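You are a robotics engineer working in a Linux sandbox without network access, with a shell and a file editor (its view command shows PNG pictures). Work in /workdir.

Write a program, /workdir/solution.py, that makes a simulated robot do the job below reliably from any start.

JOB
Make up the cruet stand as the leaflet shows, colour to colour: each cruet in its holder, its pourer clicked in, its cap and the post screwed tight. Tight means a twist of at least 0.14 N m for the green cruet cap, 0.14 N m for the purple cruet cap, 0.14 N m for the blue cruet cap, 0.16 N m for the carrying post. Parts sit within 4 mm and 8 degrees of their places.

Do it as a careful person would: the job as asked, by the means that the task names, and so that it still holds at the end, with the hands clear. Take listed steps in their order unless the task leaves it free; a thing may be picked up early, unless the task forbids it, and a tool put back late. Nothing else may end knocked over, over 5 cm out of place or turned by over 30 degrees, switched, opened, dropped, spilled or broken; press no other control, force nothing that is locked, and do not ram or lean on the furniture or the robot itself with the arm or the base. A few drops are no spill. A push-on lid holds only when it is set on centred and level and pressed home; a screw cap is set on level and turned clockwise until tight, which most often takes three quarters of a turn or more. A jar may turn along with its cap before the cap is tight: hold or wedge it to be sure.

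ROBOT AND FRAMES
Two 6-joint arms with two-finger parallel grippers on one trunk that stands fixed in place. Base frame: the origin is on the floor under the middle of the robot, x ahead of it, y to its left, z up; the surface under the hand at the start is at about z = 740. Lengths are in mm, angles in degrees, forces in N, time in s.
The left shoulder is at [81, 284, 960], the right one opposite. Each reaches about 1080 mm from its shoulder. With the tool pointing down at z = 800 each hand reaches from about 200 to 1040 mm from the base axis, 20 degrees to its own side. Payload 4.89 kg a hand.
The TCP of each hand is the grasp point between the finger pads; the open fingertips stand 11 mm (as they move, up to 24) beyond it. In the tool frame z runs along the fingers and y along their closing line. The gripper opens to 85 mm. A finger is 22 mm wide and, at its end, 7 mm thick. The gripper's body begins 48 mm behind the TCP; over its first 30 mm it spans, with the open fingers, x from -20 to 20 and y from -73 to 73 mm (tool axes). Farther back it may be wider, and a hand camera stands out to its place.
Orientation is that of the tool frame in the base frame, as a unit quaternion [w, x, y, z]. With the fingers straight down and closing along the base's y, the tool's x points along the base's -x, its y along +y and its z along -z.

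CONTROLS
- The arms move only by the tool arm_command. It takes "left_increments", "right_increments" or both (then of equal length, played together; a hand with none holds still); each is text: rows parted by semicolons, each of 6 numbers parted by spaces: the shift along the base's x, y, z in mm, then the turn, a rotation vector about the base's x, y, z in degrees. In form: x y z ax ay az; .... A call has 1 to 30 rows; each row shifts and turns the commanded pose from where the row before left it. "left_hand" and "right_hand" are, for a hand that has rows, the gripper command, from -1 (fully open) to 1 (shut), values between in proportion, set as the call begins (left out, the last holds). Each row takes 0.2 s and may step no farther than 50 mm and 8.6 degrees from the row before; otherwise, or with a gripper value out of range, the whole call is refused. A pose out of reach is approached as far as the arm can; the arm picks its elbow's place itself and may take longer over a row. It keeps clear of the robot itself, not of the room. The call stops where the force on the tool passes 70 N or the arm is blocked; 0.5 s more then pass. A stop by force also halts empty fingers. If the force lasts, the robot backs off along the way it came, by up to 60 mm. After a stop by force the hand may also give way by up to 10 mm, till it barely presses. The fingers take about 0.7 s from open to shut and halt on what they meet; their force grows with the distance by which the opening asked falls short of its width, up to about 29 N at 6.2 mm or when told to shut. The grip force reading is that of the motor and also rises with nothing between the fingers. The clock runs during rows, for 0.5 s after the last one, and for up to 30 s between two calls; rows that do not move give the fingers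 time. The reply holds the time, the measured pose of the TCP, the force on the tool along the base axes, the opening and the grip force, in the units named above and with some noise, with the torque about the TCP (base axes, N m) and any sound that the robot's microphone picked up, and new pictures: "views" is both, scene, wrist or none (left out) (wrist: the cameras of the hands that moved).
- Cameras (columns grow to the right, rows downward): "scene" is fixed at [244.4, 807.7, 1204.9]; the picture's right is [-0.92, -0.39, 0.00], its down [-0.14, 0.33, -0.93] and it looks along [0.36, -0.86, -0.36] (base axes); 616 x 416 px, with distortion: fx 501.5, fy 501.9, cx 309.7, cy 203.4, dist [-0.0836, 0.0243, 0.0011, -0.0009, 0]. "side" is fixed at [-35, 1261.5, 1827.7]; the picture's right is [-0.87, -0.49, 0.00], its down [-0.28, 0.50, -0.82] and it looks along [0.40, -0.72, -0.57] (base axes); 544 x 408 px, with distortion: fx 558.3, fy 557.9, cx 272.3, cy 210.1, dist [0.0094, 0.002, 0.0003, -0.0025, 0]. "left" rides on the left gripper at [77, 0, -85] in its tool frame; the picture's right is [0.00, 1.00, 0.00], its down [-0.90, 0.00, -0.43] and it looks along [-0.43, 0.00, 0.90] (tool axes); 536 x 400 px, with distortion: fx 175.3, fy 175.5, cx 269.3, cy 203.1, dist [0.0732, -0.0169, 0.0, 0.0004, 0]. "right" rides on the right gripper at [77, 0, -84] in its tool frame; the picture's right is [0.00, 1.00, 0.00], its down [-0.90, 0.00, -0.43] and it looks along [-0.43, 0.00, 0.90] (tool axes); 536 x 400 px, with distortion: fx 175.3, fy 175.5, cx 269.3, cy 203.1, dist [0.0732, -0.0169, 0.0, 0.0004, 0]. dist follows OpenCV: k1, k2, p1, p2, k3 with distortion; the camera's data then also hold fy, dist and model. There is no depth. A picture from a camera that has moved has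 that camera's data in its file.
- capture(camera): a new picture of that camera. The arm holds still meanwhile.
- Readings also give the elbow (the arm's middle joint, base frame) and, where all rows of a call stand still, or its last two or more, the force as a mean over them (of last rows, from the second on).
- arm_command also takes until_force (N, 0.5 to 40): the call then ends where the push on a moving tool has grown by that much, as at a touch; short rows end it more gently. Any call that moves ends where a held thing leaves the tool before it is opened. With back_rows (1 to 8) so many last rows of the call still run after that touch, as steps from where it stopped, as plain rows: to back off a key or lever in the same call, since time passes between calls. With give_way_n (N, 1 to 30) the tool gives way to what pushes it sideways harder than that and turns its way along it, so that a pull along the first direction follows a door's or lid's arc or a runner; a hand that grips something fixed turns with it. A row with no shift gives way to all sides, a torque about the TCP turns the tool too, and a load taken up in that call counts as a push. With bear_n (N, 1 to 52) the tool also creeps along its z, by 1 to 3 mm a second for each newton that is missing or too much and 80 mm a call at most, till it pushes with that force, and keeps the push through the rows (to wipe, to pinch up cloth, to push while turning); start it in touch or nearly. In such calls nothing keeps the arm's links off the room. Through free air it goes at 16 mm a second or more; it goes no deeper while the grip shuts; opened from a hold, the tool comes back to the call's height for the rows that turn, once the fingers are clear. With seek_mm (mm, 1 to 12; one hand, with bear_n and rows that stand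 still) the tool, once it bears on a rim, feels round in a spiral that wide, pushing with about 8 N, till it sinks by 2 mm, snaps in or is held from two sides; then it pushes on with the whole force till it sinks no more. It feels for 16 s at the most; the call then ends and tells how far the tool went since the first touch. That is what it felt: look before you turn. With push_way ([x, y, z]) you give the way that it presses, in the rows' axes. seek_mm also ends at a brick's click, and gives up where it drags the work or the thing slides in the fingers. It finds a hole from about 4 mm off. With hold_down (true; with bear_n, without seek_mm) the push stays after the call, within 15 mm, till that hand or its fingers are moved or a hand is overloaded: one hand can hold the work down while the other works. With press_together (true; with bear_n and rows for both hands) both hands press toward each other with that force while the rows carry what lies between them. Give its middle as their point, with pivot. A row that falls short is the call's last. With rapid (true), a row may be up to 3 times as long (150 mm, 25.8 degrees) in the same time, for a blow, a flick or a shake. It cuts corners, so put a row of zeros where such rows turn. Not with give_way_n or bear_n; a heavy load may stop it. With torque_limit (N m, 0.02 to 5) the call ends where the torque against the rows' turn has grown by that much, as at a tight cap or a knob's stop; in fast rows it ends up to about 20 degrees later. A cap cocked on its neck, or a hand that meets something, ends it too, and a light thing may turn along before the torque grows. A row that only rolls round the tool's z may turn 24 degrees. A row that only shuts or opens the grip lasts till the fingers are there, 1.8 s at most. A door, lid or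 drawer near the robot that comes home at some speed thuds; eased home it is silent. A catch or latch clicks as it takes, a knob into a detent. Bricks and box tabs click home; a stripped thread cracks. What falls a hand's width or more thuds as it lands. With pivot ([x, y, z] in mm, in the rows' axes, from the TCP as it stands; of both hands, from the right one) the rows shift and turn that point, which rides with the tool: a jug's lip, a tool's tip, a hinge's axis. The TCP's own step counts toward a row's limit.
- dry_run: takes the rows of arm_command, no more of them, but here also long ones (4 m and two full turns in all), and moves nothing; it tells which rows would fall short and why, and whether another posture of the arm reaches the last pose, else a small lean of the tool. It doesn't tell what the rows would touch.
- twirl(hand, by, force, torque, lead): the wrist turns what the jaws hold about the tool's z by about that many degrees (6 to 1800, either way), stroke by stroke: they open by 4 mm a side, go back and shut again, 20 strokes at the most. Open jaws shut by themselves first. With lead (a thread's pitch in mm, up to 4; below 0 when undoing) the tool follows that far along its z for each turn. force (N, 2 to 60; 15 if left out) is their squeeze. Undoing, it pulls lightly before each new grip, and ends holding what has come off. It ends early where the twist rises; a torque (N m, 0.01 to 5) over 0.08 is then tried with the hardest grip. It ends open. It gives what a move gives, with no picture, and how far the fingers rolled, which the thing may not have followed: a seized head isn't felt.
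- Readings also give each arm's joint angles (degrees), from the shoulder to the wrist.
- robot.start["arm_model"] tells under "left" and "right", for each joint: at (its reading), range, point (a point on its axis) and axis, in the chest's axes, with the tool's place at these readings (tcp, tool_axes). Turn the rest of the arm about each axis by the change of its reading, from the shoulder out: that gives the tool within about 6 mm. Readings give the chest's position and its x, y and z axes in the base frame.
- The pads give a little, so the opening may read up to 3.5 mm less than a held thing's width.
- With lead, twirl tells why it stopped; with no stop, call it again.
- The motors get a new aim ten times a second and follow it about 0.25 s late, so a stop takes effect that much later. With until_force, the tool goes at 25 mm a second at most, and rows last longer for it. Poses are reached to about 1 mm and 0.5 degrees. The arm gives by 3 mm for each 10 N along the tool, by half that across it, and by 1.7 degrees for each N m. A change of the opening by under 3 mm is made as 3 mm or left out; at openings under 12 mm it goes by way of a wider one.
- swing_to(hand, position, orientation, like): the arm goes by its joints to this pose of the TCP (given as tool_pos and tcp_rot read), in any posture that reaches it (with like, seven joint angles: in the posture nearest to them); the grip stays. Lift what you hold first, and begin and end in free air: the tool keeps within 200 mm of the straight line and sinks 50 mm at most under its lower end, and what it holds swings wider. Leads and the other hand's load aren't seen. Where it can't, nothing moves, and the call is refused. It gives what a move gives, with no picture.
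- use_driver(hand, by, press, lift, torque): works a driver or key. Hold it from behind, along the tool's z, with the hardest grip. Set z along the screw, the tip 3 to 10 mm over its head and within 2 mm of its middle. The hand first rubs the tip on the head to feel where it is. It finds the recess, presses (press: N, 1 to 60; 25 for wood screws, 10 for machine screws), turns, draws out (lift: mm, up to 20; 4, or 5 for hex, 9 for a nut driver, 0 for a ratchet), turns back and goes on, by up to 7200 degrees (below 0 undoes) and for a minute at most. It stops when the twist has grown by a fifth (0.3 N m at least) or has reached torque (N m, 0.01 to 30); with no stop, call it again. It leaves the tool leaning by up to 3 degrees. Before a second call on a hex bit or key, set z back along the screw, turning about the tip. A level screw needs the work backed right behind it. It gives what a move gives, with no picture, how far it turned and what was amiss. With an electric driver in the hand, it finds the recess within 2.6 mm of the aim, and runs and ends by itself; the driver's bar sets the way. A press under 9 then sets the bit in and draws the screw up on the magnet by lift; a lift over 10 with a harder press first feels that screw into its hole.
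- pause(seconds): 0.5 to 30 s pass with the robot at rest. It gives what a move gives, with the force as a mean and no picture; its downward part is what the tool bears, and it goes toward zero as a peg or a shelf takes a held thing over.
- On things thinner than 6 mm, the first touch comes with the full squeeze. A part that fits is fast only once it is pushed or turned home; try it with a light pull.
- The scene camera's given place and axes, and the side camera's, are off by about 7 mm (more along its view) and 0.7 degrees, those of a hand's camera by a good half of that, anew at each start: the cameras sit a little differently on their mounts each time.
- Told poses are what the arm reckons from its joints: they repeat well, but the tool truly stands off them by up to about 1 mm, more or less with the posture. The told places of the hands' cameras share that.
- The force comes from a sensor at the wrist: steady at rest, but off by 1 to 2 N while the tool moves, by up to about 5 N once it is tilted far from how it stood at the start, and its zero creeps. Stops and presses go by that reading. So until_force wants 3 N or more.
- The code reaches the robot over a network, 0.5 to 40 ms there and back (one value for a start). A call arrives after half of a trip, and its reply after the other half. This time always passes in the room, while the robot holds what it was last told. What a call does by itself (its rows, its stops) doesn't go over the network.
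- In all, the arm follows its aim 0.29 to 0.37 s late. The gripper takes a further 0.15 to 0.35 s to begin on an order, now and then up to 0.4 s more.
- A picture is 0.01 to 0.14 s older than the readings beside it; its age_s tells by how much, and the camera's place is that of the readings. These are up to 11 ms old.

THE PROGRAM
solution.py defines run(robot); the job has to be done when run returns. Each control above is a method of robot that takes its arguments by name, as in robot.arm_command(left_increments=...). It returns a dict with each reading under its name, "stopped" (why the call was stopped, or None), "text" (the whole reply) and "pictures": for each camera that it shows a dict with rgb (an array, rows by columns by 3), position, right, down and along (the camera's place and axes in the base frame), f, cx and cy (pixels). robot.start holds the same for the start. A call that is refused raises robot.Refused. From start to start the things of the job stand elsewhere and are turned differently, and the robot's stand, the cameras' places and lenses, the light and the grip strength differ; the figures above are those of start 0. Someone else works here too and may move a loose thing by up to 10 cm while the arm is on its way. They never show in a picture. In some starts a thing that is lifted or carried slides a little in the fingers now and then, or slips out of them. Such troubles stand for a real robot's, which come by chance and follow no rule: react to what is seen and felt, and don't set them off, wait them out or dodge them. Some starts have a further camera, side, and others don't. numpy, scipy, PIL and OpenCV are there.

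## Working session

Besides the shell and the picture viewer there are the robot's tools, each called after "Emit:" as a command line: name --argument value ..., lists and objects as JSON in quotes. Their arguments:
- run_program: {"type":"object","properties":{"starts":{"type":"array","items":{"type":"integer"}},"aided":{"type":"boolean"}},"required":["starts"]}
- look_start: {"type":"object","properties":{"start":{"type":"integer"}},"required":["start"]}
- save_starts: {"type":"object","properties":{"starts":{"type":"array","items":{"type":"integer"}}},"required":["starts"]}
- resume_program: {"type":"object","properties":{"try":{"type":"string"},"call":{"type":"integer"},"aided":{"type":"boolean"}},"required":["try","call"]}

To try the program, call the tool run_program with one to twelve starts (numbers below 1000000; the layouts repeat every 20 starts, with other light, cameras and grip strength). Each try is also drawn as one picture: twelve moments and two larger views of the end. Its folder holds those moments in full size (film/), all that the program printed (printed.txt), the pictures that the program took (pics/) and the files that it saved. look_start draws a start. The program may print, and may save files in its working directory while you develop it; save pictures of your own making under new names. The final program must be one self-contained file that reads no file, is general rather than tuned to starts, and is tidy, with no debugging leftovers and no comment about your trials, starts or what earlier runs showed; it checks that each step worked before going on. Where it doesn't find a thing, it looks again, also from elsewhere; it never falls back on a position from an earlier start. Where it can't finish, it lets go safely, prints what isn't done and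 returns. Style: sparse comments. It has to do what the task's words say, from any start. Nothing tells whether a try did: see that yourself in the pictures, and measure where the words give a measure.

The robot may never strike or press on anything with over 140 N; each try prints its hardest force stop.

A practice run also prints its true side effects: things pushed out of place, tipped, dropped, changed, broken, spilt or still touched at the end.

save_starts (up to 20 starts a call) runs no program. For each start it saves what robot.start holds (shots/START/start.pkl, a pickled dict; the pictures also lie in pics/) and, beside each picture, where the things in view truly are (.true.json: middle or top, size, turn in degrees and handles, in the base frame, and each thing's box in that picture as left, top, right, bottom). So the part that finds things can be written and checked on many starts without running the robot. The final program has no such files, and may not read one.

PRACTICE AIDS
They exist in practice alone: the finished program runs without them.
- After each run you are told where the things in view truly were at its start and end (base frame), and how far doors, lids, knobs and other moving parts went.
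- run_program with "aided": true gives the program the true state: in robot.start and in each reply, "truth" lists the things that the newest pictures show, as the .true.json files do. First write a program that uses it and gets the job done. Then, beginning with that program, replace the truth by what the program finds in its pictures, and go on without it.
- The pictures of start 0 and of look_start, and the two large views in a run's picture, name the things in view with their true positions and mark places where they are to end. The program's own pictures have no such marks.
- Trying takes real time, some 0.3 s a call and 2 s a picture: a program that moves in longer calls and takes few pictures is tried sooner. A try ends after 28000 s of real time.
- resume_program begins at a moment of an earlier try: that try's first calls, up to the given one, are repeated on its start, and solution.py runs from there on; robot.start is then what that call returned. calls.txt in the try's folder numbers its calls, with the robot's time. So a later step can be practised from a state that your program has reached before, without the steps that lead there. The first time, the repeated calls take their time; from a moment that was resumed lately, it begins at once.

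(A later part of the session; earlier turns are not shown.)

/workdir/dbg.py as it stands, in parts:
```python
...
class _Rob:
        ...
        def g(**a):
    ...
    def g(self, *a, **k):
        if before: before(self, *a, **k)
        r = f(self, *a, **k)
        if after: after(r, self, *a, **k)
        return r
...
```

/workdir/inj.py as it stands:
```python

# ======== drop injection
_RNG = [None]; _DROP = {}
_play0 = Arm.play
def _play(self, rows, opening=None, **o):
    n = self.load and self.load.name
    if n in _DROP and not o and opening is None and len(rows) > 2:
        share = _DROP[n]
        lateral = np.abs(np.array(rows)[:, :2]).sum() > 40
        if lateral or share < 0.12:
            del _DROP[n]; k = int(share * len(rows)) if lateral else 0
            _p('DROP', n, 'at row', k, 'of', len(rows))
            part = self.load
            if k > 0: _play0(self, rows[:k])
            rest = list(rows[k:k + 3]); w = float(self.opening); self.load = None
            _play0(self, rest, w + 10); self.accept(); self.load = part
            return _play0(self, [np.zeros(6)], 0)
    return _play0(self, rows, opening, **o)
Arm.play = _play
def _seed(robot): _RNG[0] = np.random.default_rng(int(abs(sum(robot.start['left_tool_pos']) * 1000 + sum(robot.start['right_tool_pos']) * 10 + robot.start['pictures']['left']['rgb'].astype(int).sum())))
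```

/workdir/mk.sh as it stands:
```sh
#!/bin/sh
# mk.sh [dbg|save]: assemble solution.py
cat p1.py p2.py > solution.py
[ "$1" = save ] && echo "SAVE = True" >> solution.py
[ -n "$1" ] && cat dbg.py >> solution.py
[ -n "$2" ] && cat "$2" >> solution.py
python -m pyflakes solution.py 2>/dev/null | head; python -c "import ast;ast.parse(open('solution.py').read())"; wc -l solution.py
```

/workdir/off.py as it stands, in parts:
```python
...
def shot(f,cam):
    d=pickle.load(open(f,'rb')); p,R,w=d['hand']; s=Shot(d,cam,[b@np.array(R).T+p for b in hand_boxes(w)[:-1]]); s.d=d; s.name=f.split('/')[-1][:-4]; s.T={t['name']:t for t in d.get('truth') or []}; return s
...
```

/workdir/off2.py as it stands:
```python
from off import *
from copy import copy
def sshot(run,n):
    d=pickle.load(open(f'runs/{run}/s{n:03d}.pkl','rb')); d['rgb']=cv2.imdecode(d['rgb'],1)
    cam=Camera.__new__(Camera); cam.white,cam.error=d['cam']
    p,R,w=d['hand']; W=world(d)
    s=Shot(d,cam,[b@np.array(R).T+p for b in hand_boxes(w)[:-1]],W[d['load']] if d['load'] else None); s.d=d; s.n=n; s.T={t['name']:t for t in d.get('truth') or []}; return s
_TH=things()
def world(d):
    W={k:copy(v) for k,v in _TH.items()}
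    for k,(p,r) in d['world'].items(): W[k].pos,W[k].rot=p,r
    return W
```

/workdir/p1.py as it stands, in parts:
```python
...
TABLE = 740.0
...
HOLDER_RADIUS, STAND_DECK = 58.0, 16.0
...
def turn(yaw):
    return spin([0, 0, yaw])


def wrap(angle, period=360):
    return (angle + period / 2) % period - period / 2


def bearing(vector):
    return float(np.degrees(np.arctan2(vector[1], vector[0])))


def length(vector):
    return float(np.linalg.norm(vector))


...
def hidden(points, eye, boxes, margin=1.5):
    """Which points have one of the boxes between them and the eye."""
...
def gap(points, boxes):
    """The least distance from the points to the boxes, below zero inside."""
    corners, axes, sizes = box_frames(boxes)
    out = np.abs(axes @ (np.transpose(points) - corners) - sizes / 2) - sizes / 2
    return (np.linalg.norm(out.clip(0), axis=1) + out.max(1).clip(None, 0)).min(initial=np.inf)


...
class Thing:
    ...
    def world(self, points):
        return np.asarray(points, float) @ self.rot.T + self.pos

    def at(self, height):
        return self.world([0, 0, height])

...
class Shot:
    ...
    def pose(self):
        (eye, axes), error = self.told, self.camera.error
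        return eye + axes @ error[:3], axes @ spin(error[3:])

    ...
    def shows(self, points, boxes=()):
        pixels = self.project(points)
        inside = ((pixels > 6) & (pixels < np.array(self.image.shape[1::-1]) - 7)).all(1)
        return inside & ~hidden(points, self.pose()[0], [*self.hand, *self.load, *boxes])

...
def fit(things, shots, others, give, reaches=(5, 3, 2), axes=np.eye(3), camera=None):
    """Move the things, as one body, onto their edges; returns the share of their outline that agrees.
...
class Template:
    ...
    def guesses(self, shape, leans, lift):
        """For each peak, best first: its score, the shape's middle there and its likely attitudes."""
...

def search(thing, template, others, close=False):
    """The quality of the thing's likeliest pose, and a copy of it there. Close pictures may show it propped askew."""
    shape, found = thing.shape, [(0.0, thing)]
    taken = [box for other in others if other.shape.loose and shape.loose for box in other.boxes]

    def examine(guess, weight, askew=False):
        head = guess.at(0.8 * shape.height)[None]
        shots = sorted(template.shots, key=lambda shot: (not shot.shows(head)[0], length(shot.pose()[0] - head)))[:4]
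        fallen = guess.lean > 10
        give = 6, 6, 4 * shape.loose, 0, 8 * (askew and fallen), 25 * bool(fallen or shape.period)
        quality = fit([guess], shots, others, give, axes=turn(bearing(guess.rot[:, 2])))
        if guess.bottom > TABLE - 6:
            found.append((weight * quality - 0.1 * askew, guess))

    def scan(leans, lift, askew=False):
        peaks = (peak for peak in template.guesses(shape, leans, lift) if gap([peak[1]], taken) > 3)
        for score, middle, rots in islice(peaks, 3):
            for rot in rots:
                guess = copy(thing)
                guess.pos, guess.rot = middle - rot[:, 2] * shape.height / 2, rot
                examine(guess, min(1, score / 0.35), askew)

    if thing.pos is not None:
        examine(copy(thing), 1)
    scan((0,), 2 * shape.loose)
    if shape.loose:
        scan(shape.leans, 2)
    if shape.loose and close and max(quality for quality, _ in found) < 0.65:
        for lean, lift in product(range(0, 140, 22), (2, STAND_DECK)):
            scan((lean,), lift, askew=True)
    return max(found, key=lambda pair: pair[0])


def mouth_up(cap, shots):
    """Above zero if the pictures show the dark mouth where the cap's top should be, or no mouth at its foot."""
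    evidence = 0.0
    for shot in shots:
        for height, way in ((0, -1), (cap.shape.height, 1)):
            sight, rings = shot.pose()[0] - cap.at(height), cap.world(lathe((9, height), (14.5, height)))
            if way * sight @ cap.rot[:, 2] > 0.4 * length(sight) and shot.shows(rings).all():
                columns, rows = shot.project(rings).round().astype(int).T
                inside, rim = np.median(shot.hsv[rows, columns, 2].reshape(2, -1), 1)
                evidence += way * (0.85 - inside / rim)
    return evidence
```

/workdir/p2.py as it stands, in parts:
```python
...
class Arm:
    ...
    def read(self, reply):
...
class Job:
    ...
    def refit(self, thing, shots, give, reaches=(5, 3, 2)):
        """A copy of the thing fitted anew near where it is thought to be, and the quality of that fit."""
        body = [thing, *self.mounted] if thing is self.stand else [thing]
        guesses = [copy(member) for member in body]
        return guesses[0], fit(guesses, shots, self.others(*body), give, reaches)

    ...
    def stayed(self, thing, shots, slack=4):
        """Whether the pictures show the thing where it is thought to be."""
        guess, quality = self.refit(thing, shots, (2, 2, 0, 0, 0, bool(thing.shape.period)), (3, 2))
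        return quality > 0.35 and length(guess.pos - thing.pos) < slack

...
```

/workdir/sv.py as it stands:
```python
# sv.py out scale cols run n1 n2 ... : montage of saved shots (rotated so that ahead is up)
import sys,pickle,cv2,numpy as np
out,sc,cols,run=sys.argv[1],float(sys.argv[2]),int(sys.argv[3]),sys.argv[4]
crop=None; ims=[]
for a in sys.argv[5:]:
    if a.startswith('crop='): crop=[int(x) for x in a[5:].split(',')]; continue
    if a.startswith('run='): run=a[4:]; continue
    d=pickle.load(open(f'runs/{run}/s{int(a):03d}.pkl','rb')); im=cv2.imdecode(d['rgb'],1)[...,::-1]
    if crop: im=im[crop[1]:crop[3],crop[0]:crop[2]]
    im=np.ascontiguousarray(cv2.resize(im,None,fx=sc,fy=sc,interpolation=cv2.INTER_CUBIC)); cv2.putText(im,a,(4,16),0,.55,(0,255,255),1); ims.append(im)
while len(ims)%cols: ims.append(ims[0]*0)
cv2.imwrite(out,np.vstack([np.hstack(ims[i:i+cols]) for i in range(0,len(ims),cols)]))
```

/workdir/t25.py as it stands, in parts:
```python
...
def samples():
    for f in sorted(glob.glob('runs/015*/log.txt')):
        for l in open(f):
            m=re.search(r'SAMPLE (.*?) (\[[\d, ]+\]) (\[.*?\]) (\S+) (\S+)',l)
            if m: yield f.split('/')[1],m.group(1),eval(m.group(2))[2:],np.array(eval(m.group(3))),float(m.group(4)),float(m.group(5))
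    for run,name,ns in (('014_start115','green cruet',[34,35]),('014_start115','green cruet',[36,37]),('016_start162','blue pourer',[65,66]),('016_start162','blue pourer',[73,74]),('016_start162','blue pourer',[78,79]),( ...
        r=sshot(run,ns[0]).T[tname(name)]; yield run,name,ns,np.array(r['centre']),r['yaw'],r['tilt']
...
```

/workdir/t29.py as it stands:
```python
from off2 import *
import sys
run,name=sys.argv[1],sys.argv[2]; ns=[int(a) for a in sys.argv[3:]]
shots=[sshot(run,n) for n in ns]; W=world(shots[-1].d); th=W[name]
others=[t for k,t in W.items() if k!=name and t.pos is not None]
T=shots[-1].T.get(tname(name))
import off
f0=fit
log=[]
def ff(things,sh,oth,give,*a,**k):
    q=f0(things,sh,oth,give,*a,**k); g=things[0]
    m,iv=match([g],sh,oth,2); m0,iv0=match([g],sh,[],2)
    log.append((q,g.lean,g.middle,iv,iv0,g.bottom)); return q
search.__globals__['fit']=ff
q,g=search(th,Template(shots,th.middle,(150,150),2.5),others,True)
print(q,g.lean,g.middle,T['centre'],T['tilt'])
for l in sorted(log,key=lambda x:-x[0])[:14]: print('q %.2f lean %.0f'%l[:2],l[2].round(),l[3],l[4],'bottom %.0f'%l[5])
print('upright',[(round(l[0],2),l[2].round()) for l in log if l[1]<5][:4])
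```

```bash
cd /workdir && export OMP_NUM_THREADS=1 && (timeout 500 python t25.py 0 v > v/b0.txt & timeout 500 python t25.py 1 v > v/b1.txt; wait); cat v/b0.txt v/b1.txt | sort > v/before.txt; cat v/before.txt; python - <<'E'
s=open('p1.py').read()
old=s[s.index("def search("):s.index("def mouth_up")]
new='''def search(thing, template, others, close=False):
    """The quality of the thing's likeliest pose, and a copy of it there. Close pictures may show it propped askew."""
    shape, found = thing.shape, [(0.0, thing)]
    cover = [box for other in others for box in other.boxes]
    taken = [box for other in others if other.shape.loose and shape.loose for box in other.boxes]

    def examine(guess, weight, askew=False):
        head = guess.at(0.8 * shape.height)[None]
        shots = sorted(template.shots, key=lambda shot: (not shot.shows(head)[0], length(shot.pose()[0] - head)))[:4]
        fallen = guess.lean > 10
        give = 6, 6, 4 * shape.loose, 0, 8 * (askew and fallen), 25 * bool(fallen or shape.period)
        quality = fit([guess], shots, others, give, axes=turn(bearing(guess.rot[:, 2])))
        doubt = 0.04 * (abs(wrap(guess.lean, 90)) > 5)
        if askew:
            doubt = 0.1 + np.mean([hidden(guess.world(shape.cloud), shot.pose()[0], cover, 0) for shot in shots]) / 2
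        if guess.bottom > TABLE - 6:
            found.append((weight * quality - doubt, guess))

    def scan(leans, lift, askew=False):
        peaks = (peak for peak in template.guesses(shape, leans, lift) if gap([peak[1]], taken) > 3)
        for score, middle, rots in islice(peaks, 3):
            for rot in rots:
                guess = copy(thing)
                guess.pos, guess.rot = middle - rot[:, 2] * shape.height / 2, rot
                examine(guess, min(1, score / 0.35), askew)

    if thing.pos is not None:
        examine(copy(thing), 1)
    scan((0,), 2 * shape.loose)
    if shape.loose:
        scan(shape.leans, 2)
    if shape.loose and close and max(quality for quality, _ in found) < 0.65:
        for lean, lift in product(range(0, 140, 22), (2, STAND_DECK)):
            scan((lean,), lift, askew=True)
    return max(found, key=lambda pair: pair[0])


'''
open('p1.py','w').write(s.replace(old,new))
E
(timeout 500 python t25.py 0 v > v/b0.txt & timeout 500 python t25.py 1 v > v/b1.txt; wait); echo AFTER; cat v/b0.txt v/b1.txt | sort; for n in "39 40" "41 42" "43 44"; do python t29.py 018_start202 "green pourer" $n | head -1; done
```

```text
115 green cruet z 795 tilt 69: | q 0.49 lean 110 e 10 cpu 2.7
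115 green cruet z 795 tilt 69: | q 0.49 lean 110 e 9 cpu 2.8
141 purple pourer z 769 tilt 64: | q 0.44 lean 78 e 1 cpu 1.6
144 blue cap z 776 tilt 180: | q 0.81 lean 89 e 24 m 0.00 cpu 0.1
144 green cap z 760 tilt 180: | q 0.77 lean 0 e 1 m 0.31 cpu 0.2
144 post z 771 tilt 100: | q 0.69 lean 89 e 15 cpu 0.1
147 green cap z 780 tilt 66: | q 0.68 lean 111 e 2 m 0.00 cpu 1.6
147 purple cap z 764 tilt 180: | q 0.82 lean 0 e 1 m 0.87 cpu 0.2
149 green cap z 764 tilt 180: | q 0.71 lean 0 e 3 m 0.92 cpu 0.2
149 purple cruet z 776 tilt 79: | q 0.34 lean 89 e 14 cpu 2.5
149 purple pourer z 768 tilt 90: | q 0.70 lean 130 e 14 cpu 1.5
153 green cap z 764 tilt 0: | q 0.57 lean 0 e 1 m -0.29 cpu 1.7
153 green pourer z 771 tilt 0: | q 0.64 lean 0 e 15 cpu 1.2
156 green cap z 776 tilt 0: | q 0.79 lean 21 e 10 m -0.37 cpu 1.0
156 purple cruet z 766 tilt 90: | q 0.64 lean 89 e 2 cpu 2.8
158 purple cruet z 762 tilt 90: | q 0.58 lean 89 e 2 cpu 2.9
AFTER
115 green cruet z 795 tilt 69: | q 0.49 lean 110 e 10 cpu 2.9
115 green cruet z 795 tilt 69: | q 0.49 lean 110 e 9 cpu 2.9
141 purple pourer z 769 tilt 64: | q 0.44 lean 78 e 1 cpu 1.7
144 blue cap z 776 tilt 180: | q 0.81 lean 89 e 24 m 0.00 cpu 0.1
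144 green cap z 760 tilt 180: | q 0.77 lean 0 e 1 m 0.31 cpu 0.2
144 post z 771 tilt 100: | q 0.69 lean 89 e 15 cpu 0.1
147 green cap z 780 tilt 66: | q 0.62 lean 111 e 2 m 0.00 cpu 1.8
147 green pourer z 751 tilt 128: | q 0.78 lean 0 e 5 cpu 0.3
147 purple cap z 764 tilt 180: | q 0.82 lean 0 e 1 m 0.87 cpu 0.2
149 green cap z 764 tilt 180: | q 0.71 lean 0 e 3 m 0.92 cpu 0.2
149 purple cruet z 776 tilt 79: | q 0.34 lean 89 e 14 cpu 2.6
149 purple pourer z 768 tilt 90: | q 0.60 lean 128 e 16 cpu 1.6
153 green cap z 764 tilt 0: | q 0.57 lean 0 e 1 m -0.29 cpu 1.8
153 green pourer z 771 tilt 0: | q 0.64 lean 0 e 15 cpu 1.3
156 blue cap z 779 tilt 119: | q 0.61 lean 89 e 26 m 0.00 cpu 1.3
156 green cap z 776 tilt 0: | q 0.63 lean 0 e 16 m -0.22 cpu 1.1
156 purple cruet z 766 tilt 90: | q 0.64 lean 89 e 2 cpu 3.0
158 purple cruet z 762 tilt 90: | q 0.58 lean 89 e 2 cpu 2.9
0.4291311209467939 0.0 [ 609.38 -242.02  758.21] [649.0, -277.0, 758.0] 0
0.5606430487178982 23.868953984433514 [ 640.79 -266.4   767.53] [649.0, -277.0, 758.0] 0
0.738842309421833 0.0 [ 648.75 -276.71  757.9 ] [649.0, -277.0, 758.0] 0
```

```bash
cd /workdir && export OMP_NUM_THREADS=1 && python - <<'E'
s=open('p1.py').read()
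old=s[s.index("def search("):s.index("def mouth_up")]
new='''def search(thing, template, others, close=False):
    """The quality of the thing's likeliest pose, and a copy of it there. Close pictures may show it propped askew."""
    shape, found = thing.shape, [(0.0, thing)]
    cover = [box for other in others for box in other.boxes]
    taken = [box for other in others if other.shape.loose and shape.loose for box in other.boxes]

    def ground(point):
        on_stand = any(other.name == "stand" and length((point - other.pos)[:2]) < 97 for other in others)
        return TABLE + STAND_DECK * (close and on_stand)

    def examine(guess, weight, askew=False):
        head = guess.at(0.8 * shape.height)[None]
        shots = sorted(template.shots, key=lambda shot: (not shot.shows(head)[0], length(shot.pose()[0] - head)))[:4]
        fallen = guess.lean > 10
        give = 6, 6, 4 * shape.loose, 0, 8 * (askew and fallen), 25 * bool(fallen or shape.period)
        quality = fit([guess], shots, others, give, axes=turn(bearing(guess.rot[:, 2])))
        doubt = 0.04 * (abs(wrap(guess.lean, 90)) > 5)
        if askew:
            doubt = 0.1 + np.mean([hidden(guess.world(shape.cloud), shot.pose()[0], cover, 0) for shot in shots]) / 2
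        if guess.bottom > ground(guess.middle) - 6:
            found.append((weight * quality - doubt, guess))

    def scan(leans, lift, askew=False):
        peaks = (peak for peak in template.guesses(shape, leans, lift) if gap([peak[1]], taken) > 3
                 and (askew or abs(TABLE + lift - ground(peak[1])) < 8))
        for score, middle, rots in islice(peaks, 3):
            for rot in rots:
                guess = copy(thing)
                guess.pos, guess.rot = middle - rot[:, 2] * shape.height / 2, rot
                examine(guess, min(1, score / 0.35), askew)

    if thing.pos is not None:
        examine(copy(thing), 1)
    for lift in (2, STAND_DECK) if close else (2 * shape.loose,):
        scan((0,), lift)
        if shape.loose:
            scan(shape.leans, lift)
    if close and max(quality for quality, _ in found) < 0.65:
        for lean, lift in product(range(0, 140, 22), (2, STAND_DECK)):
            scan((lean,), lift, askew=True)
    return max(found, key=lambda pair: pair[0])


'''
open('p1.py','w').write(s.replace(old,new))
E
(timeout 500 python t25.py 0 v > v/b0.txt & timeout 500 python t25.py 1 v > v/b1.txt; wait); echo AFTER; cat v/b0.txt v/b1.txt | sort; for n in "39 40" "41 42" "43 44"; do python t29.py 018_start202 "green pourer" $n | head -1; done; python - <<'E'
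from t25 import *
print(len(list(samples())))
for s in samples():
    if s[3][2]>766 and ('cruet' not in s[1] or s[5]>5) and s[1]!='post': print(s[0],s[1],s[2],s[3],s[5])
E
```

```text
AFTER
115 green cruet z 795 tilt 69: | q 0.49 lean 110 e 10 cpu 3.2
115 green cruet z 795 tilt 69: | q 0.49 lean 110 e 9 cpu 3.2
141 purple pourer z 769 tilt 64: | q 0.46 lean 89 e 1 cpu 2.0
144 blue cap z 776 tilt 180: | q 0.68 lean 0 e 5 m 0.89 cpu 0.2
144 green cap z 760 tilt 180: | q 0.77 lean 0 e 1 m 0.31 cpu 0.3
144 post z 771 tilt 100: | q 0.33 lean 89 e 68 cpu 1.1
147 green cap z 780 tilt 66: | q 0.70 lean 89 e 4 m -0.08 cpu 0.3
147 green pourer z 751 tilt 128: | q 0.78 lean 0 e 5 cpu 0.5
147 purple cap z 764 tilt 180: | q 0.82 lean 0 e 1 m 0.87 cpu 0.3
149 green cap z 764 tilt 180: | q 0.71 lean 0 e 3 m 0.92 cpu 0.3
149 purple cruet z 776 tilt 79: | q 0.34 lean 89 e 14 cpu 3.0
149 purple pourer z 768 tilt 90: | q 0.56 lean 89 e 63 cpu 1.8
153 green cap z 764 tilt 0: | q 0.57 lean 0 e 1 m -0.29 cpu 1.9
153 green pourer z 771 tilt 0: | q 0.60 lean 89 e 2 cpu 1.4
156 blue cap z 779 tilt 119: | q 0.58 lean 89 e 12 m 0.00 cpu 1.4
156 green cap z 776 tilt 0: | q 0.53 lean 0 e 3 m -0.32 cpu 1.2
156 purple cruet z 766 tilt 90: | q 0.64 lean 89 e 2 cpu 3.4
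158 blue cap z 764 tilt 120: | q 0.68 lean 89 e 134 m 0.00 cpu 0.3
158 purple cruet z 762 tilt 90: | q 0.58 lean 89 e 2 cpu 2.9
0.7989604730037714 64.0 [ 606.29 -100.14  766.09] [649.0, -277.0, 758.0] 0
0.5606430487178982 23.868953984433514 [ 640.79 -266.4   767.53] [649.0, -277.0, 758.0] 0
0.738842309421833 0.0 [ 648.75 -276.71  757.9 ] [649.0, -277.0, 758.0] 0
69
015_start141 purple pourer [63, 64] [602. -54. 769.] 64.0
015_start141 purple cap [72, 73] [681. -63. 773.] 89.0
015_start144 blue cap [41, 42] [760.  36. 776.] 180.0
015_start147 green cap [58, 59] [579. -62. 780.] 66.0
015_start149 purple pourer [75, 76] [ 670. -107.  768.] 90.0
015_start149 purple cruet [102, 103] [733. -53. 776.] 79.0
015_start153 green pourer [45, 46] [685. -40. 771.] 0.0
015_start156 blue cap [41, 42] [687.   7. 779.] 119.0
015_start156 green cap [59, 60] [672. -26. 776.] 0.0
014_start115 green cruet [34, 35] [534.  88. 795.] 69
014_start115 green cruet [36, 37] [534.  88. 795.] 69
```

```bash
cd /workdir && python sv.py v/a.png 1 4 015_start141 crop=90,60,450,330 63 64 run=015_start144 41 42 run=015_start147 58 59 run=015_start149 75 76 run=015_start153 45 46 run=015_start156 41 42 59 60 run=014_start115 34 35
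```

```text
(no output)
```

View /workdir/v/a.png

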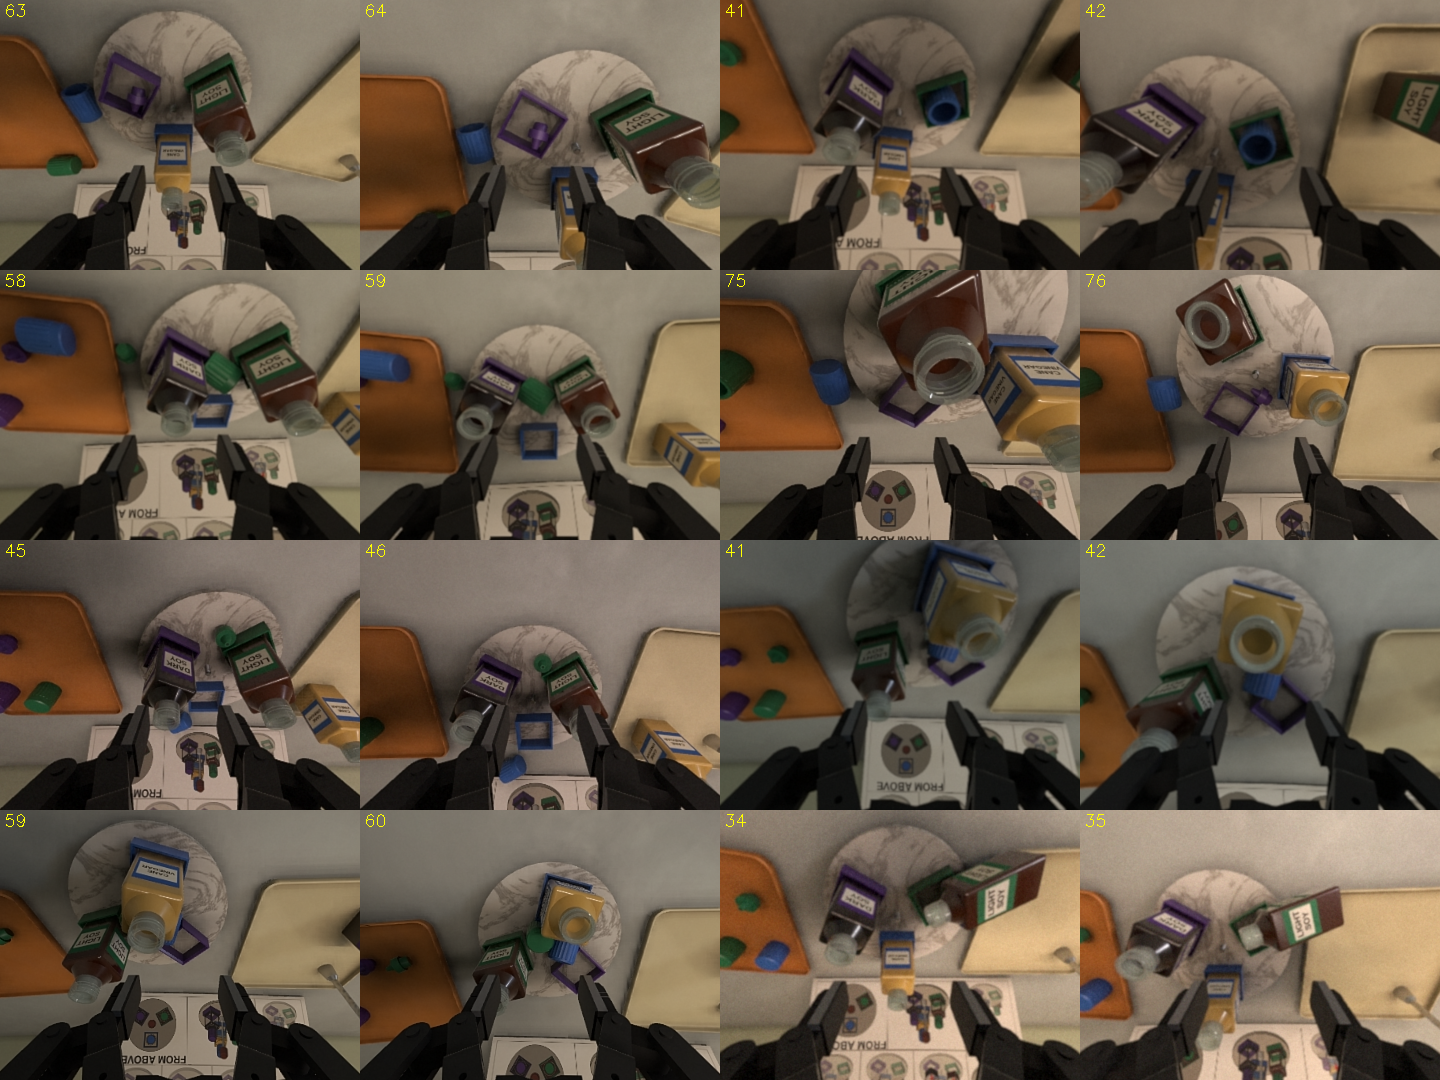

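```bash
cd /workdir && python - <<'E'
s=open('p1.py').read()
old=s[s.index("def search("):s.index("def mouth_up")]
new='''def search(thing, template, others, close=False):
    """The quality of the thing's likeliest pose, and a copy of it there. Close pictures may show it propped askew."""
    shape, found = thing.shape, [(0.0, thing)]
    cover = [box for other in others for box in other.boxes]
    taken = [box for other in others if other.shape.loose and shape.loose for box in other.boxes]

    def examine(guess, weight, askew=False):
        head = guess.at(0.8 * shape.height)[None]
        shots = sorted(template.shots, key=lambda shot: (not shot.shows(head)[0], length(shot.pose()[0] - head)))[:4]
        fallen = guess.lean > 10
        give = 6, 6, 4 * shape.loose, 0, 8 * (askew and fallen), 25 * bool(fallen or shape.period)
        quality = fit([guess], shots, others, give, axes=turn(bearing(guess.rot[:, 2])))
        doubt = 0.04 * (abs(wrap(guess.lean, 90)) > 5)
        if askew:
            doubt = 0.1 + np.mean([hidden(guess.world(shape.cloud), shot.pose()[0], cover, 0) for shot in shots]) / 2
        if guess.bottom > TABLE - 6:
            found.append((weight * quality - doubt, guess))

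    def scan(leans, lift, askew=False):
        peaks = (peak for peak in template.guesses(shape, leans, lift) if gap([peak[1]], taken) > 3)
        for score, middle, rots in islice(peaks, 3):
            for rot in rots:
                guess = copy(thing)
                guess.pos, guess.rot = middle - rot[:, 2] * shape.height / 2, rot
                examine(guess, min(1, score / 0.35), askew)

    if thing.pos is not None:
        examine(copy(thing), 1)
    scan((0,), 2 * shape.loose)
    if shape.loose:
        scan(shape.leans, 2)
    if close and max(quality for quality, _ in found) < 0.65:
        for lean, lift in product(range(0, 140, 22), (2, STAND_DECK)):
            scan((lean,), lift, askew=True)
    return max(found, key=lambda pair: pair[0])


'''
open('p1.py','w').write(s.replace(old,new))
s=open('p2.py').read()
s=s.replace("self.refit(thing, shots, (2, 2, 0, 0, 0, bool(thing.shape.period)), (3, 2))","self.refit(thing, shots, (2, 2, thing.shape.loose, 0, 0, bool(thing.shape.period)), (3, 2))")
open('p2.py','w').write(s)
E
cat inj.py > v/inj1.py; cat >> v/inj1.py <<'E'
_run1 = run
def run(robot):
    _seed(robot); g = _RNG[0]
    for n in g.choice(['blue cruet', 'green cruet', 'purple cruet'], 2, replace=False): _DROP[str(n)] = g.uniform(0, 0.55)
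    _DROP['post'] = g.uniform(0, 0.45)
    _DROP[str(g.choice(['blue', 'green', 'purple'])) + ' cap'] = g.uniform(0, 0.45)
    _DROP[str(g.choice(['green', 'purple'])) + ' pourer'] = g.uniform(0, 0.45)
    _run1(robot)
E
./mk.sh save v/inj1.py
```

```text
1345 solution.py
```

Emit:
run_program --starts '[220,221,223,225,226,227,232,236]' --aided true

```text
start 220: the program ran to its end; ended at 1455 s after 774 calls; force stops 0; side effects: none; picture: runs/019_start220/film.png
truly, at the start (base frame, mm): cruet stand middle [647.0, 73.0, 758.0], turned -96.0 degrees; light soy cruet middle [569.0, 269.0, 800.0], turned -81.0 degrees; dark soy cruet middle [553.0, 368.0, 800.0], turned -81.0 degrees; vinegar cruet middle [668.0, 286.0, 800.0], turned -81.0 degrees; green pourer middle [555.0, -97.0, 758.0], turned 90.0 degrees; green cruet cap middle [650.0, -165.0, 764.0], turned 90.0 degrees; purple pourer middle [555.0, -165.0, 758.0], turned 90.0 degrees; purple cruet cap middle [650.0, -233.0, 764.0], turned 90.0 degrees; blue pourer middle [559.0, -314.0, 751.0], turned 126.0 degrees; blue cruet cap middle [650.0, -97.0, 764.0], turned 90.0 degrees; carrying post middle [655.0, 390.0, 839.0], turned 99.0 degrees; orange tray middle [605.0, -165.0, 747.0], turned -90.0 degrees; cream tray middle [610.0, 327.0, 752.0], turned -81.0 degrees
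truly, at the end (base frame, mm): cruet stand middle [648.0, 73.0, 758.0], turned -96.0 degrees; light soy cruet middle [625.0, 125.0, 812.0], turned 114.0 degrees; dark soy cruet middle [613.0, 26.0, 812.0], turned 141.0 degrees; vinegar cruet middle [705.0, 66.0, 812.0], turned -99.0 degrees; green pourer middle [624.0, 124.0, 876.0], turned 97.0 degrees; green cruet cap middle [649.0, -150.0, 764.0], turned 81.0 degrees; purple pourer middle [613.0, 26.0, 875.0], turned 58.0 degrees; purple cruet cap middle [613.0, 26.0, 874.0], turned 44.0 degrees; blue pourer middle [705.0, 66.0, 875.0], turned 124.0 degrees; blue cruet cap middle [705.0, 66.0, 874.0], turned 88.0 degrees; carrying post middle [648.0, 73.0, 851.0], turned 114.0 degrees; cream tray middle [610.0, 327.0, 752.0], turned -81.0 degrees; orange tray middle [601.0, -164.0, 747.0], turned -89.0 degrees
the purple cruet left the fingers
the green cruet left the fingers
the green pourer left the fingers
the fingers met something at the green pourer
the green pourer is no longer where it was
the green pourer is not in the neck
the green pourer is not in the neck
the green pourer left the fingers
the left hand met something on its way down
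the left hand met something on its way down
the left hand met something on its way down
the left hand met something on its way down
the left hand met something on its way down
the left hand met something on its way down
the purple cap left the fingers
the post left the fingers
Not done: green cap, green pourer

start 221: the program ran to its end; ended at 1213 s after 600 calls; force stops 0; side effects: none; picture: runs/019_start221/film.png
truly, at the start (base frame, mm): cruet stand middle [619.0, -10.0, 758.0], turned -90.0 degrees; light soy cruet middle [606.0, 230.0, 800.0], turned -108.0 degrees; dark soy cruet middle [636.0, 325.0, 800.0], turned -108.0 degrees; vinegar cruet middle [701.0, 200.0, 800.0], turned -108.0 degrees; green pourer middle [605.0, -197.0, 758.0], turned 90.0 degrees; green cruet cap middle [700.0, -265.0, 764.0], turned 90.0 degrees; purple pourer middle [605.0, -265.0, 758.0], turned 90.0 degrees; purple cruet cap middle [700.0, -333.0, 764.0], turned 90.0 degrees; blue pourer middle [563.0, -286.0, 755.0], turned -70.0 degrees; blue cruet cap middle [700.0, -197.0, 764.0], turned 90.0 degrees; carrying post middle [738.0, 298.0, 839.0], turned 72.0 degrees; cream tray middle [669.0, 263.0, 752.0], turned -108.0 degrees; orange tray middle [655.0, -265.0, 747.0], turned -90.0 degrees
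truly, at the end (base frame, mm): cruet stand middle [619.0, -10.0, 758.0], turned -90.0 degrees; light soy cruet middle [590.0, 40.0, 812.0], turned 118.0 degrees; dark soy cruet middle [590.0, -60.0, 812.0], turned -122.0 degrees; vinegar cruet middle [677.0, -10.0, 812.0], turned -92.0 degrees; green pourer middle [590.0, 40.0, 875.0], turned 117.0 degrees; green cruet cap middle [590.0, 40.0, 874.0], turned 91.0 degrees; purple pourer middle [590.0, -60.0, 875.0], turned 57.0 degrees; purple cruet cap middle [590.0, -60.0, 874.0], turned 86.0 degrees; blue pourer middle [677.0, -10.0, 875.0], turned 77.0 degrees; blue cruet cap middle [677.0, -10.0, 874.0], turned 87.0 degrees; carrying post middle [619.0, -10.0, 851.0], turned 90.0 degrees; orange tray middle [655.0, -265.0, 747.0], turned -90.0 degrees; cream tray middle [667.0, 259.0, 752.0], turned -109.0 degrees
the blue cruet slid down in the fingers
the blue cruet slid down in the fingers
the green cruet left the fingers
the purple pourer left the fingers
the green cap left the fingers
the post left the fingers
The cruet stand is made up.

start 223: the program ran to its end; ended at 2087 s after 1073 calls; force stops 0; side effects: none; picture: runs/019_start223/film.png
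truly, at the start (base frame, mm): cruet stand middle [602.0, -11.0, 758.0], turned -99.0 degrees; light soy cruet middle [557.0, 188.0, 800.0], turned -87.0 degrees; dark soy cruet middle [553.0, 288.0, 800.0], turned -87.0 degrees; vinegar cruet middle [657.0, 193.0, 800.0], turned -87.0 degrees; green pourer middle [559.0, -188.0, 758.0], turned 87.0 degrees; green cruet cap middle [650.0, -261.0, 764.0], turned 87.0 degrees; purple pourer middle [555.0, -256.0, 758.0], turned 87.0 degrees; purple cruet cap middle [646.0, -329.0, 764.0], turned 87.0 degrees; blue pourer middle [541.0, -349.0, 755.0], turned -30.0 degrees; blue cruet cap middle [654.0, -194.0, 764.0], turned 87.0 degrees; carrying post middle [657.0, 298.0, 839.0], turned 93.0 degrees; cream tray middle [605.0, 240.0, 752.0], turned -87.0 degrees; orange tray middle [605.0, -259.0, 747.0], turned -93.0 degrees; leaflet middle [841.0, -6.0, 873.0], turned -89.0 degrees
truly, at the end (base frame, mm): cruet stand middle [602.0, -11.0, 758.0], turned -99.0 degrees; light soy cruet middle [582.0, 43.0, 812.0], turned 108.0 degrees; dark soy cruet middle [566.0, -56.0, 812.0], turned -132.0 degrees; vinegar cruet middle [659.0, -20.0, 812.0], turned -102.0 degrees; green pourer middle [582.0, 43.0, 875.0], turned 83.0 degrees; green cruet cap middle [582.0, 43.0, 874.0], turned 54.0 degrees; purple pourer middle [566.0, -56.0, 875.0], turned 45.0 degrees; purple cruet cap middle [566.0, -56.0, 874.0], turned 81.0 degrees; blue pourer middle [659.0, -20.0, 875.0], turned 94.0 degrees; blue cruet cap middle [659.0, -20.0, 874.0], turned 84.0 degrees; carrying post middle [602.0, -11.0, 851.0], turned 98.0 degrees; orange tray middle [605.0, -259.0, 747.0], turned -93.0 degrees; cream tray middle [605.0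, 244.0, 752.0], turned -88.0 degrees
the blue cruet slid down in the fingers
the green cruet left the fingers
the green cruet can't be made out
the green cruet is nowhere to be seen
the green cruet is nowhere to be seen
the purple pourer left the fingers
the purple cap left the fingers
the post left the fingers
The cruet stand is made up.

start 225: the program ran to its end; ended at 1474 s after 762 calls; force stops 0; side effects: none; picture: runs/019_start225/film.png
truly, at the start (base frame, mm): cruet stand middle [732.0, -33.0, 758.0], turned -91.0 degrees; light soy cruet middle [734.0, 211.0, 800.0], turned -96.0 degrees; dark soy cruet middle [743.0, 310.0, 800.0], turned -96.0 degrees; vinegar cruet middle [833.0, 201.0, 800.0], turned -96.0 degrees; green pourer middle [705.0, -197.0, 758.0], turned 90.0 degrees; green cruet cap middle [800.0, -265.0, 764.0], turned 90.0 degrees; purple pourer middle [705.0, -265.0, 758.0], turned 90.0 degrees; purple cruet cap middle [800.0, -333.0, 764.0], turned 90.0 degrees; blue pourer middle [697.0, -342.0, 755.0], turned 119.0 degrees; blue cruet cap middle [800.0, -197.0, 764.0], turned 90.0 degrees; carrying post middle [848.0, 305.0, 839.0], turned 84.0 degrees; cream tray middle [788.0, 256.0, 752.0], turned -96.0 degrees; orange tray middle [755.0, -265.0, 747.0], turned -90.0 degrees
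truly, at the end (base frame, mm): cruet stand middle [733.0, -33.0, 758.0], turned -91.0 degrees; light soy cruet middle [705.0, 18.0, 812.0], turned -64.0 degrees; dark soy cruet middle [702.0, -82.0, 812.0], turned -124.0 degrees; vinegar cruet middle [790.0, -34.0, 812.0], turned -94.0 degrees; green pourer middle [705.0, 18.0, 875.0], turned -95.0 degrees; green cruet cap middle [705.0, 18.0, 874.0], turned 88.0 degrees; purple pourer middle [702.0, -82.0, 875.0], turned 57.0 degrees; purple cruet cap middle [702.0, -82.0, 874.0], turned 90.0 degrees; blue pourer middle [790.0, -34.0, 875.0], turned 75.0 degrees; blue cruet cap middle [790.0, -34.0, 874.0], turned -19.0 degrees; carrying post middle [733.0, -33.0, 851.0], turned 84.0 degrees
the blue cruet slid down in the fingers
the purple cruet slid down in the fingers
the green pourer left the fingers
the green pourer is no longer where it was
the fingers did not close on the green pourer
the green pourer is no longer where it was
the green pourer is no longer where it was
the green pourer is no longer where it was
the green pourer is no longer where it was
the blue cap left the fingers
the post left the fingers
The cruet stand is made up.

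start 226: the program ran to its end; ended at 1386 s after 717 calls; force stops 0; side effects: none; picture: runs/019_start226/film.png
truly, at the start (base frame, mm): cruet stand middle [651.0, 19.0, 758.0], turned -91.0 degrees; light soy cruet middle [551.0, 254.0, 800.0], turned -94.0 degrees; dark soy cruet middle [559.0, 354.0, 800.0], turned -94.0 degrees; vinegar cruet middle [651.0, 246.0, 800.0], turned -94.0 degrees; green pourer middle [574.0, -153.0, 758.0], turned 93.0 degrees; green cruet cap middle [672.0, -217.0, 764.0], turned 93.0 degrees; purple pourer middle [577.0, -221.0, 758.0], turned 93.0 degrees; purple cruet cap middle [676.0, -285.0, 764.0], turned 93.0 degrees; blue pourer middle [548.0, -304.0, 755.0], turned 52.0 degrees; blue cruet cap middle [669.0, -149.0, 764.0], turned 93.0 degrees; carrying post middle [664.0, 350.0, 839.0], turned 86.0 degrees; orange tray middle [627.0, -219.0, 747.0], turned -87.0 degrees; cream tray middle [605.0, 300.0, 752.0], turned -94.0 degrees; leaflet middle [872.0, 75.0, 873.0], turned -90.0 degrees
truly, at the end (base frame, mm): cruet stand middle [651.0, 19.0, 758.0], turned -91.0 degrees; light soy cruet middle [623.0, 70.0, 812.0], turned -64.0 degrees; dark soy cruet middle [621.0, -31.0, 812.0], turned -124.0 degrees; vinegar cruet middle [709.0, 17.0, 812.0], turned -94.0 degrees; green pourer middle [623.0, 70.0, 875.0], turned 123.0 degrees; green cruet cap middle [623.0, 70.0, 874.0], turned 162.0 degrees; purple pourer middle [621.0, -31.0, 875.0], turned 61.0 degrees; purple cruet cap middle [621.0, -31.0, 874.0], turned 90.0 degrees; blue pourer middle [709.0, 17.0, 875.0], turned 99.0 degrees; blue cruet cap middle [709.0, 17.0, 874.0], turned 90.0 degrees; carrying post middle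 [651.0, 19.0, 851.0], turned -6.0 degrees; cream tray middle [603.0, 301.0, 752.0], turned -95.0 degrees; orange tray middle [627.0, -219.0, 747.0], turned -87.0 degrees
the blue cruet slid down in the fingers
the green cruet left the fingers
the green pourer left the fingers
the green cap left the fingers
the post left the fingers
The cruet stand is made up.

start 227: the program ran to its end; ended at 3581 s after 1915 calls; force stops 0; side effects: none; picture: runs/019_start227/film.png
truly, at the start (base frame, mm): cruet stand middle [599.0, -62.0, 758.0], turned -89.0 degrees; light soy cruet middle [557.0, 143.0, 800.0], turned -89.0 degrees; dark soy cruet middle [556.0, 243.0, 800.0], turned -89.0 degrees; vinegar cruet middle [657.0, 144.0, 800.0], turned -89.0 degrees; green pourer middle [571.0, -233.0, 758.0], turned 85.0 degrees; green cruet cap middle [660.0, -308.0, 764.0], turned 85.0 degrees; purple pourer middle [566.0, -301.0, 758.0], turned 85.0 degrees; purple cruet cap middle [655.0, -376.0, 764.0], turned 85.0 degrees; blue pourer middle [465.0, -434.0, 751.0], turned -23.0 degrees; blue cruet cap middle [666.0, -241.0, 764.0], turned 85.0 degrees; carrying post middle [660.0, 249.0, 839.0], turned 91.0 degrees; cream tray middle [606.0, 193.0, 752.0], turned -89.0 degrees; orange tray middle [615.0, -305.0, 747.0], turned -95.0 degrees
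truly, at the end (base frame, mm): cruet stand middle [599.0, -62.0, 758.0], turned -89.0 degrees; light soy cruet middle [569.0, -13.0, 812.0], turned -62.0 degrees; dark soy cruet middle [570.0, -113.0, 812.0], turned -122.0 degrees; vinegar cruet middle [725.0, 59.0, 768.0], turned -58.0 degrees; green pourer middle [569.0, -13.0, 875.0], turned 112.0 degrees; green cruet cap middle [569.0, -13.0, 874.0], turned -165.0 degrees; purple pourer middle [570.0, -113.0, 875.0], turned 122.0 degrees; purple cruet cap middle [570.0, -113.0, 874.0], turned 83.0 degrees; blue pourer middle [465.0, -434.0, 751.0], turned -23.0 degrees; blue cruet cap middle [666.0, -240.0, 764.0], turned 85.0 degrees; carrying post middle [599.0, -62.0, 851.0], turned 102.0 degrees; orange tray middle [615.0, -305.0, 747.0], turned -95.0 degrees; cream tray middle [607.0, 196.0, 752.0], turned -89.0 degrees
the blue cruet left the fingers
the blue cruet can't be made out
the blue cruet can't be made out
the blue cruet can't be made out
the blue cruet can't be made out
the blue cruet can't be made out
the blue cruet can't be made out
the blue cruet can't be made out
the blue cruet can't be made out
the blue cruet can't be made out
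the blue cruet can't be made out
the blue cruet can't be made out
the green cruet left the fingers
the purple pourer left the fingers
the green cap left the fingers
the post left the fingers
Not done: blue cruet, blue cap, blue pourer

start 232: the program ran to its end; ended at 3675 s after 1943 calls; force stops 0; side effects: none; picture: runs/019_start232/film.png
truly, at the start (base frame, mm): cruet stand middle [631.0, -10.0, 758.0], turned -95.0 degrees; light soy cruet middle [554.0, 189.0, 800.0], turned -89.0 degrees; dark soy cruet middle [551.0, 289.0, 800.0], turned -89.0 degrees; vinegar cruet middle [654.0, 192.0, 800.0], turned -89.0 degrees; green pourer middle [570.0, -204.0, 758.0], turned 80.0 degrees; green cruet cap middle [652.0, -288.0, 764.0], turned 80.0 degrees; purple pourer middle [559.0, -271.0, 758.0], turned 80.0 degrees; purple cruet cap middle [640.0, -355.0, 764.0], turned 80.0 degrees; blue pourer middle [466.0, -378.0, 751.0], turned -84.0 degrees; blue cruet cap middle [664.0, -221.0, 764.0], turned 80.0 degrees; carrying post middle [656.0, 297.0, 839.0], turned 91.0 degrees; orange tray middle [608.0, -280.0, 747.0], turned -100.0 degrees; cream tray middle [602.0, 240.0, 752.0], turned -89.0 degrees
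truly, at the end (base frame, mm): cruet stand middle [631.0, -10.0, 758.0], turned -95.0 degrees; light soy cruet middle [607.0, 43.0, 812.0], turned 112.0 degrees; dark soy cruet middle [597.0, -58.0, 812.0], turned -128.0 degrees; vinegar cruet middle [686.0, 80.0, 777.0], turned -122.0 degrees; green pourer middle [607.0, 43.0, 875.0], turned 104.0 degrees; green cruet cap middle [607.0, 43.0, 874.0], turned 46.0 degrees; purple pourer middle [597.0, -58.0, 875.0], turned 53.0 degrees; purple cruet cap middle [597.0, -58.0, 874.0], turned 72.0 degrees; blue pourer middle [466.0, -378.0, 751.0], turned -84.0 degrees; blue cruet cap middle [664.0, -221.0, 764.0], turned 80.0 degrees; carrying post middle [631.0, -10.0, 851.0], turned 19.0 degrees; orange tray middle [608.0, -280.0, 747.0], turned -100.0 degrees; cream tray middle [603.0, 241.0, 752.0], turned -88.0 degrees
the blue cruet left the fingers
the blue cruet can't be made out
the blue cruet can't be made out
the blue cruet can't be made out
the blue cruet can't be made out
the blue cruet can't be made out
the blue cruet can't be made out
the blue cruet can't be made out
the blue cruet can't be made out
the blue cruet can't be made out
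the blue cruet can't be made out
the blue cruet can't be made out
the green cruet left the fingers
the purple pourer left the fingers
the purple cap left the fingers
the post left the fingers
Not done: blue cruet, blue cap, blue pourer

start 236: the program ran to its end; ended at 1195 s after 627 calls; force stops 0; side effects: none; picture: runs/019_start236/film.png
truly, at the start (base frame, mm): cruet stand middle [689.0, -13.0, 758.0], turned 77.0 degrees; light soy cruet middle [705.0, 185.0, 800.0], turned -90.0 degrees; dark soy cruet middle [705.0, 285.0, 800.0], turned -90.0 degrees; vinegar cruet middle [805.0, 185.0, 800.0], turned -90.0 degrees; green pourer middle [724.0, -214.0, 758.0], turned 95.0 degrees; green cruet cap middle [825.0, -273.0, 764.0], turned 95.0 degrees; purple pourer middle [730.0, -282.0, 758.0], turned 95.0 degrees; purple cruet cap middle [831.0, -341.0, 764.0], turned 95.0 degrees; blue pourer middle [564.0, -313.0, 751.0], turned -92.0 degrees; blue cruet cap middle [818.0, -205.0, 764.0], turned 95.0 degrees; carrying post middle [810.0, 290.0, 839.0], turned 90.0 degrees; cream tray middle [755.0, 235.0, 752.0], turned -90.0 degrees; orange tray middle [780.0, -277.0, 747.0], turned -85.0 degrees
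truly, at the end (base frame, mm): cruet stand middle [689.0, -13.0, 758.0], turned 76.0 degrees; light soy cruet middle [706.0, -68.0, 812.0], turned -76.0 degrees; dark soy cruet middle [729.0, 29.0, 812.0], turned -46.0 degrees; vinegar cruet middle [677.0, 65.0, 778.0], turned -90.0 degrees; green pourer middle [706.0, -68.0, 875.0], turned 88.0 degrees; green cruet cap middle [706.0, -68.0, 874.0], turned 123.0 degrees; purple pourer middle [729.0, 29.0, 875.0], turned -14.0 degrees; purple cruet cap middle [729.0, 29.0, 874.0], turned 160.0 degrees; blue pourer middle [564.0, -313.0, 751.0], turned -92.0 degrees; blue cruet cap middle [826.0, -197.0, 764.0], turned 98.0 degrees; carrying post middle [689.0, -13.0, 851.0], turned 95.0 degrees
the purple cruet slid down in the fingers
the purple cruet left the fingers
the blue cruet left the fingers
the fingers met something at the blue cruet
the fingers met something at the blue cruet
the fingers met something at the blue cruet
the fingers met something at the blue cruet
the fingers met something at the blue cruet
the fingers met something at the blue cruet
the fingers met something at the blue cruet
the fingers met something at the blue cruet
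the fingers met something at the blue cruet
the fingers met something at the blue cruet
the fingers met something at the blue cruet
the purple pourer left the fingers
the purple cap left the fingers
the post left the fingers
Not done: blue cruet, blue cap, blue pourer
```

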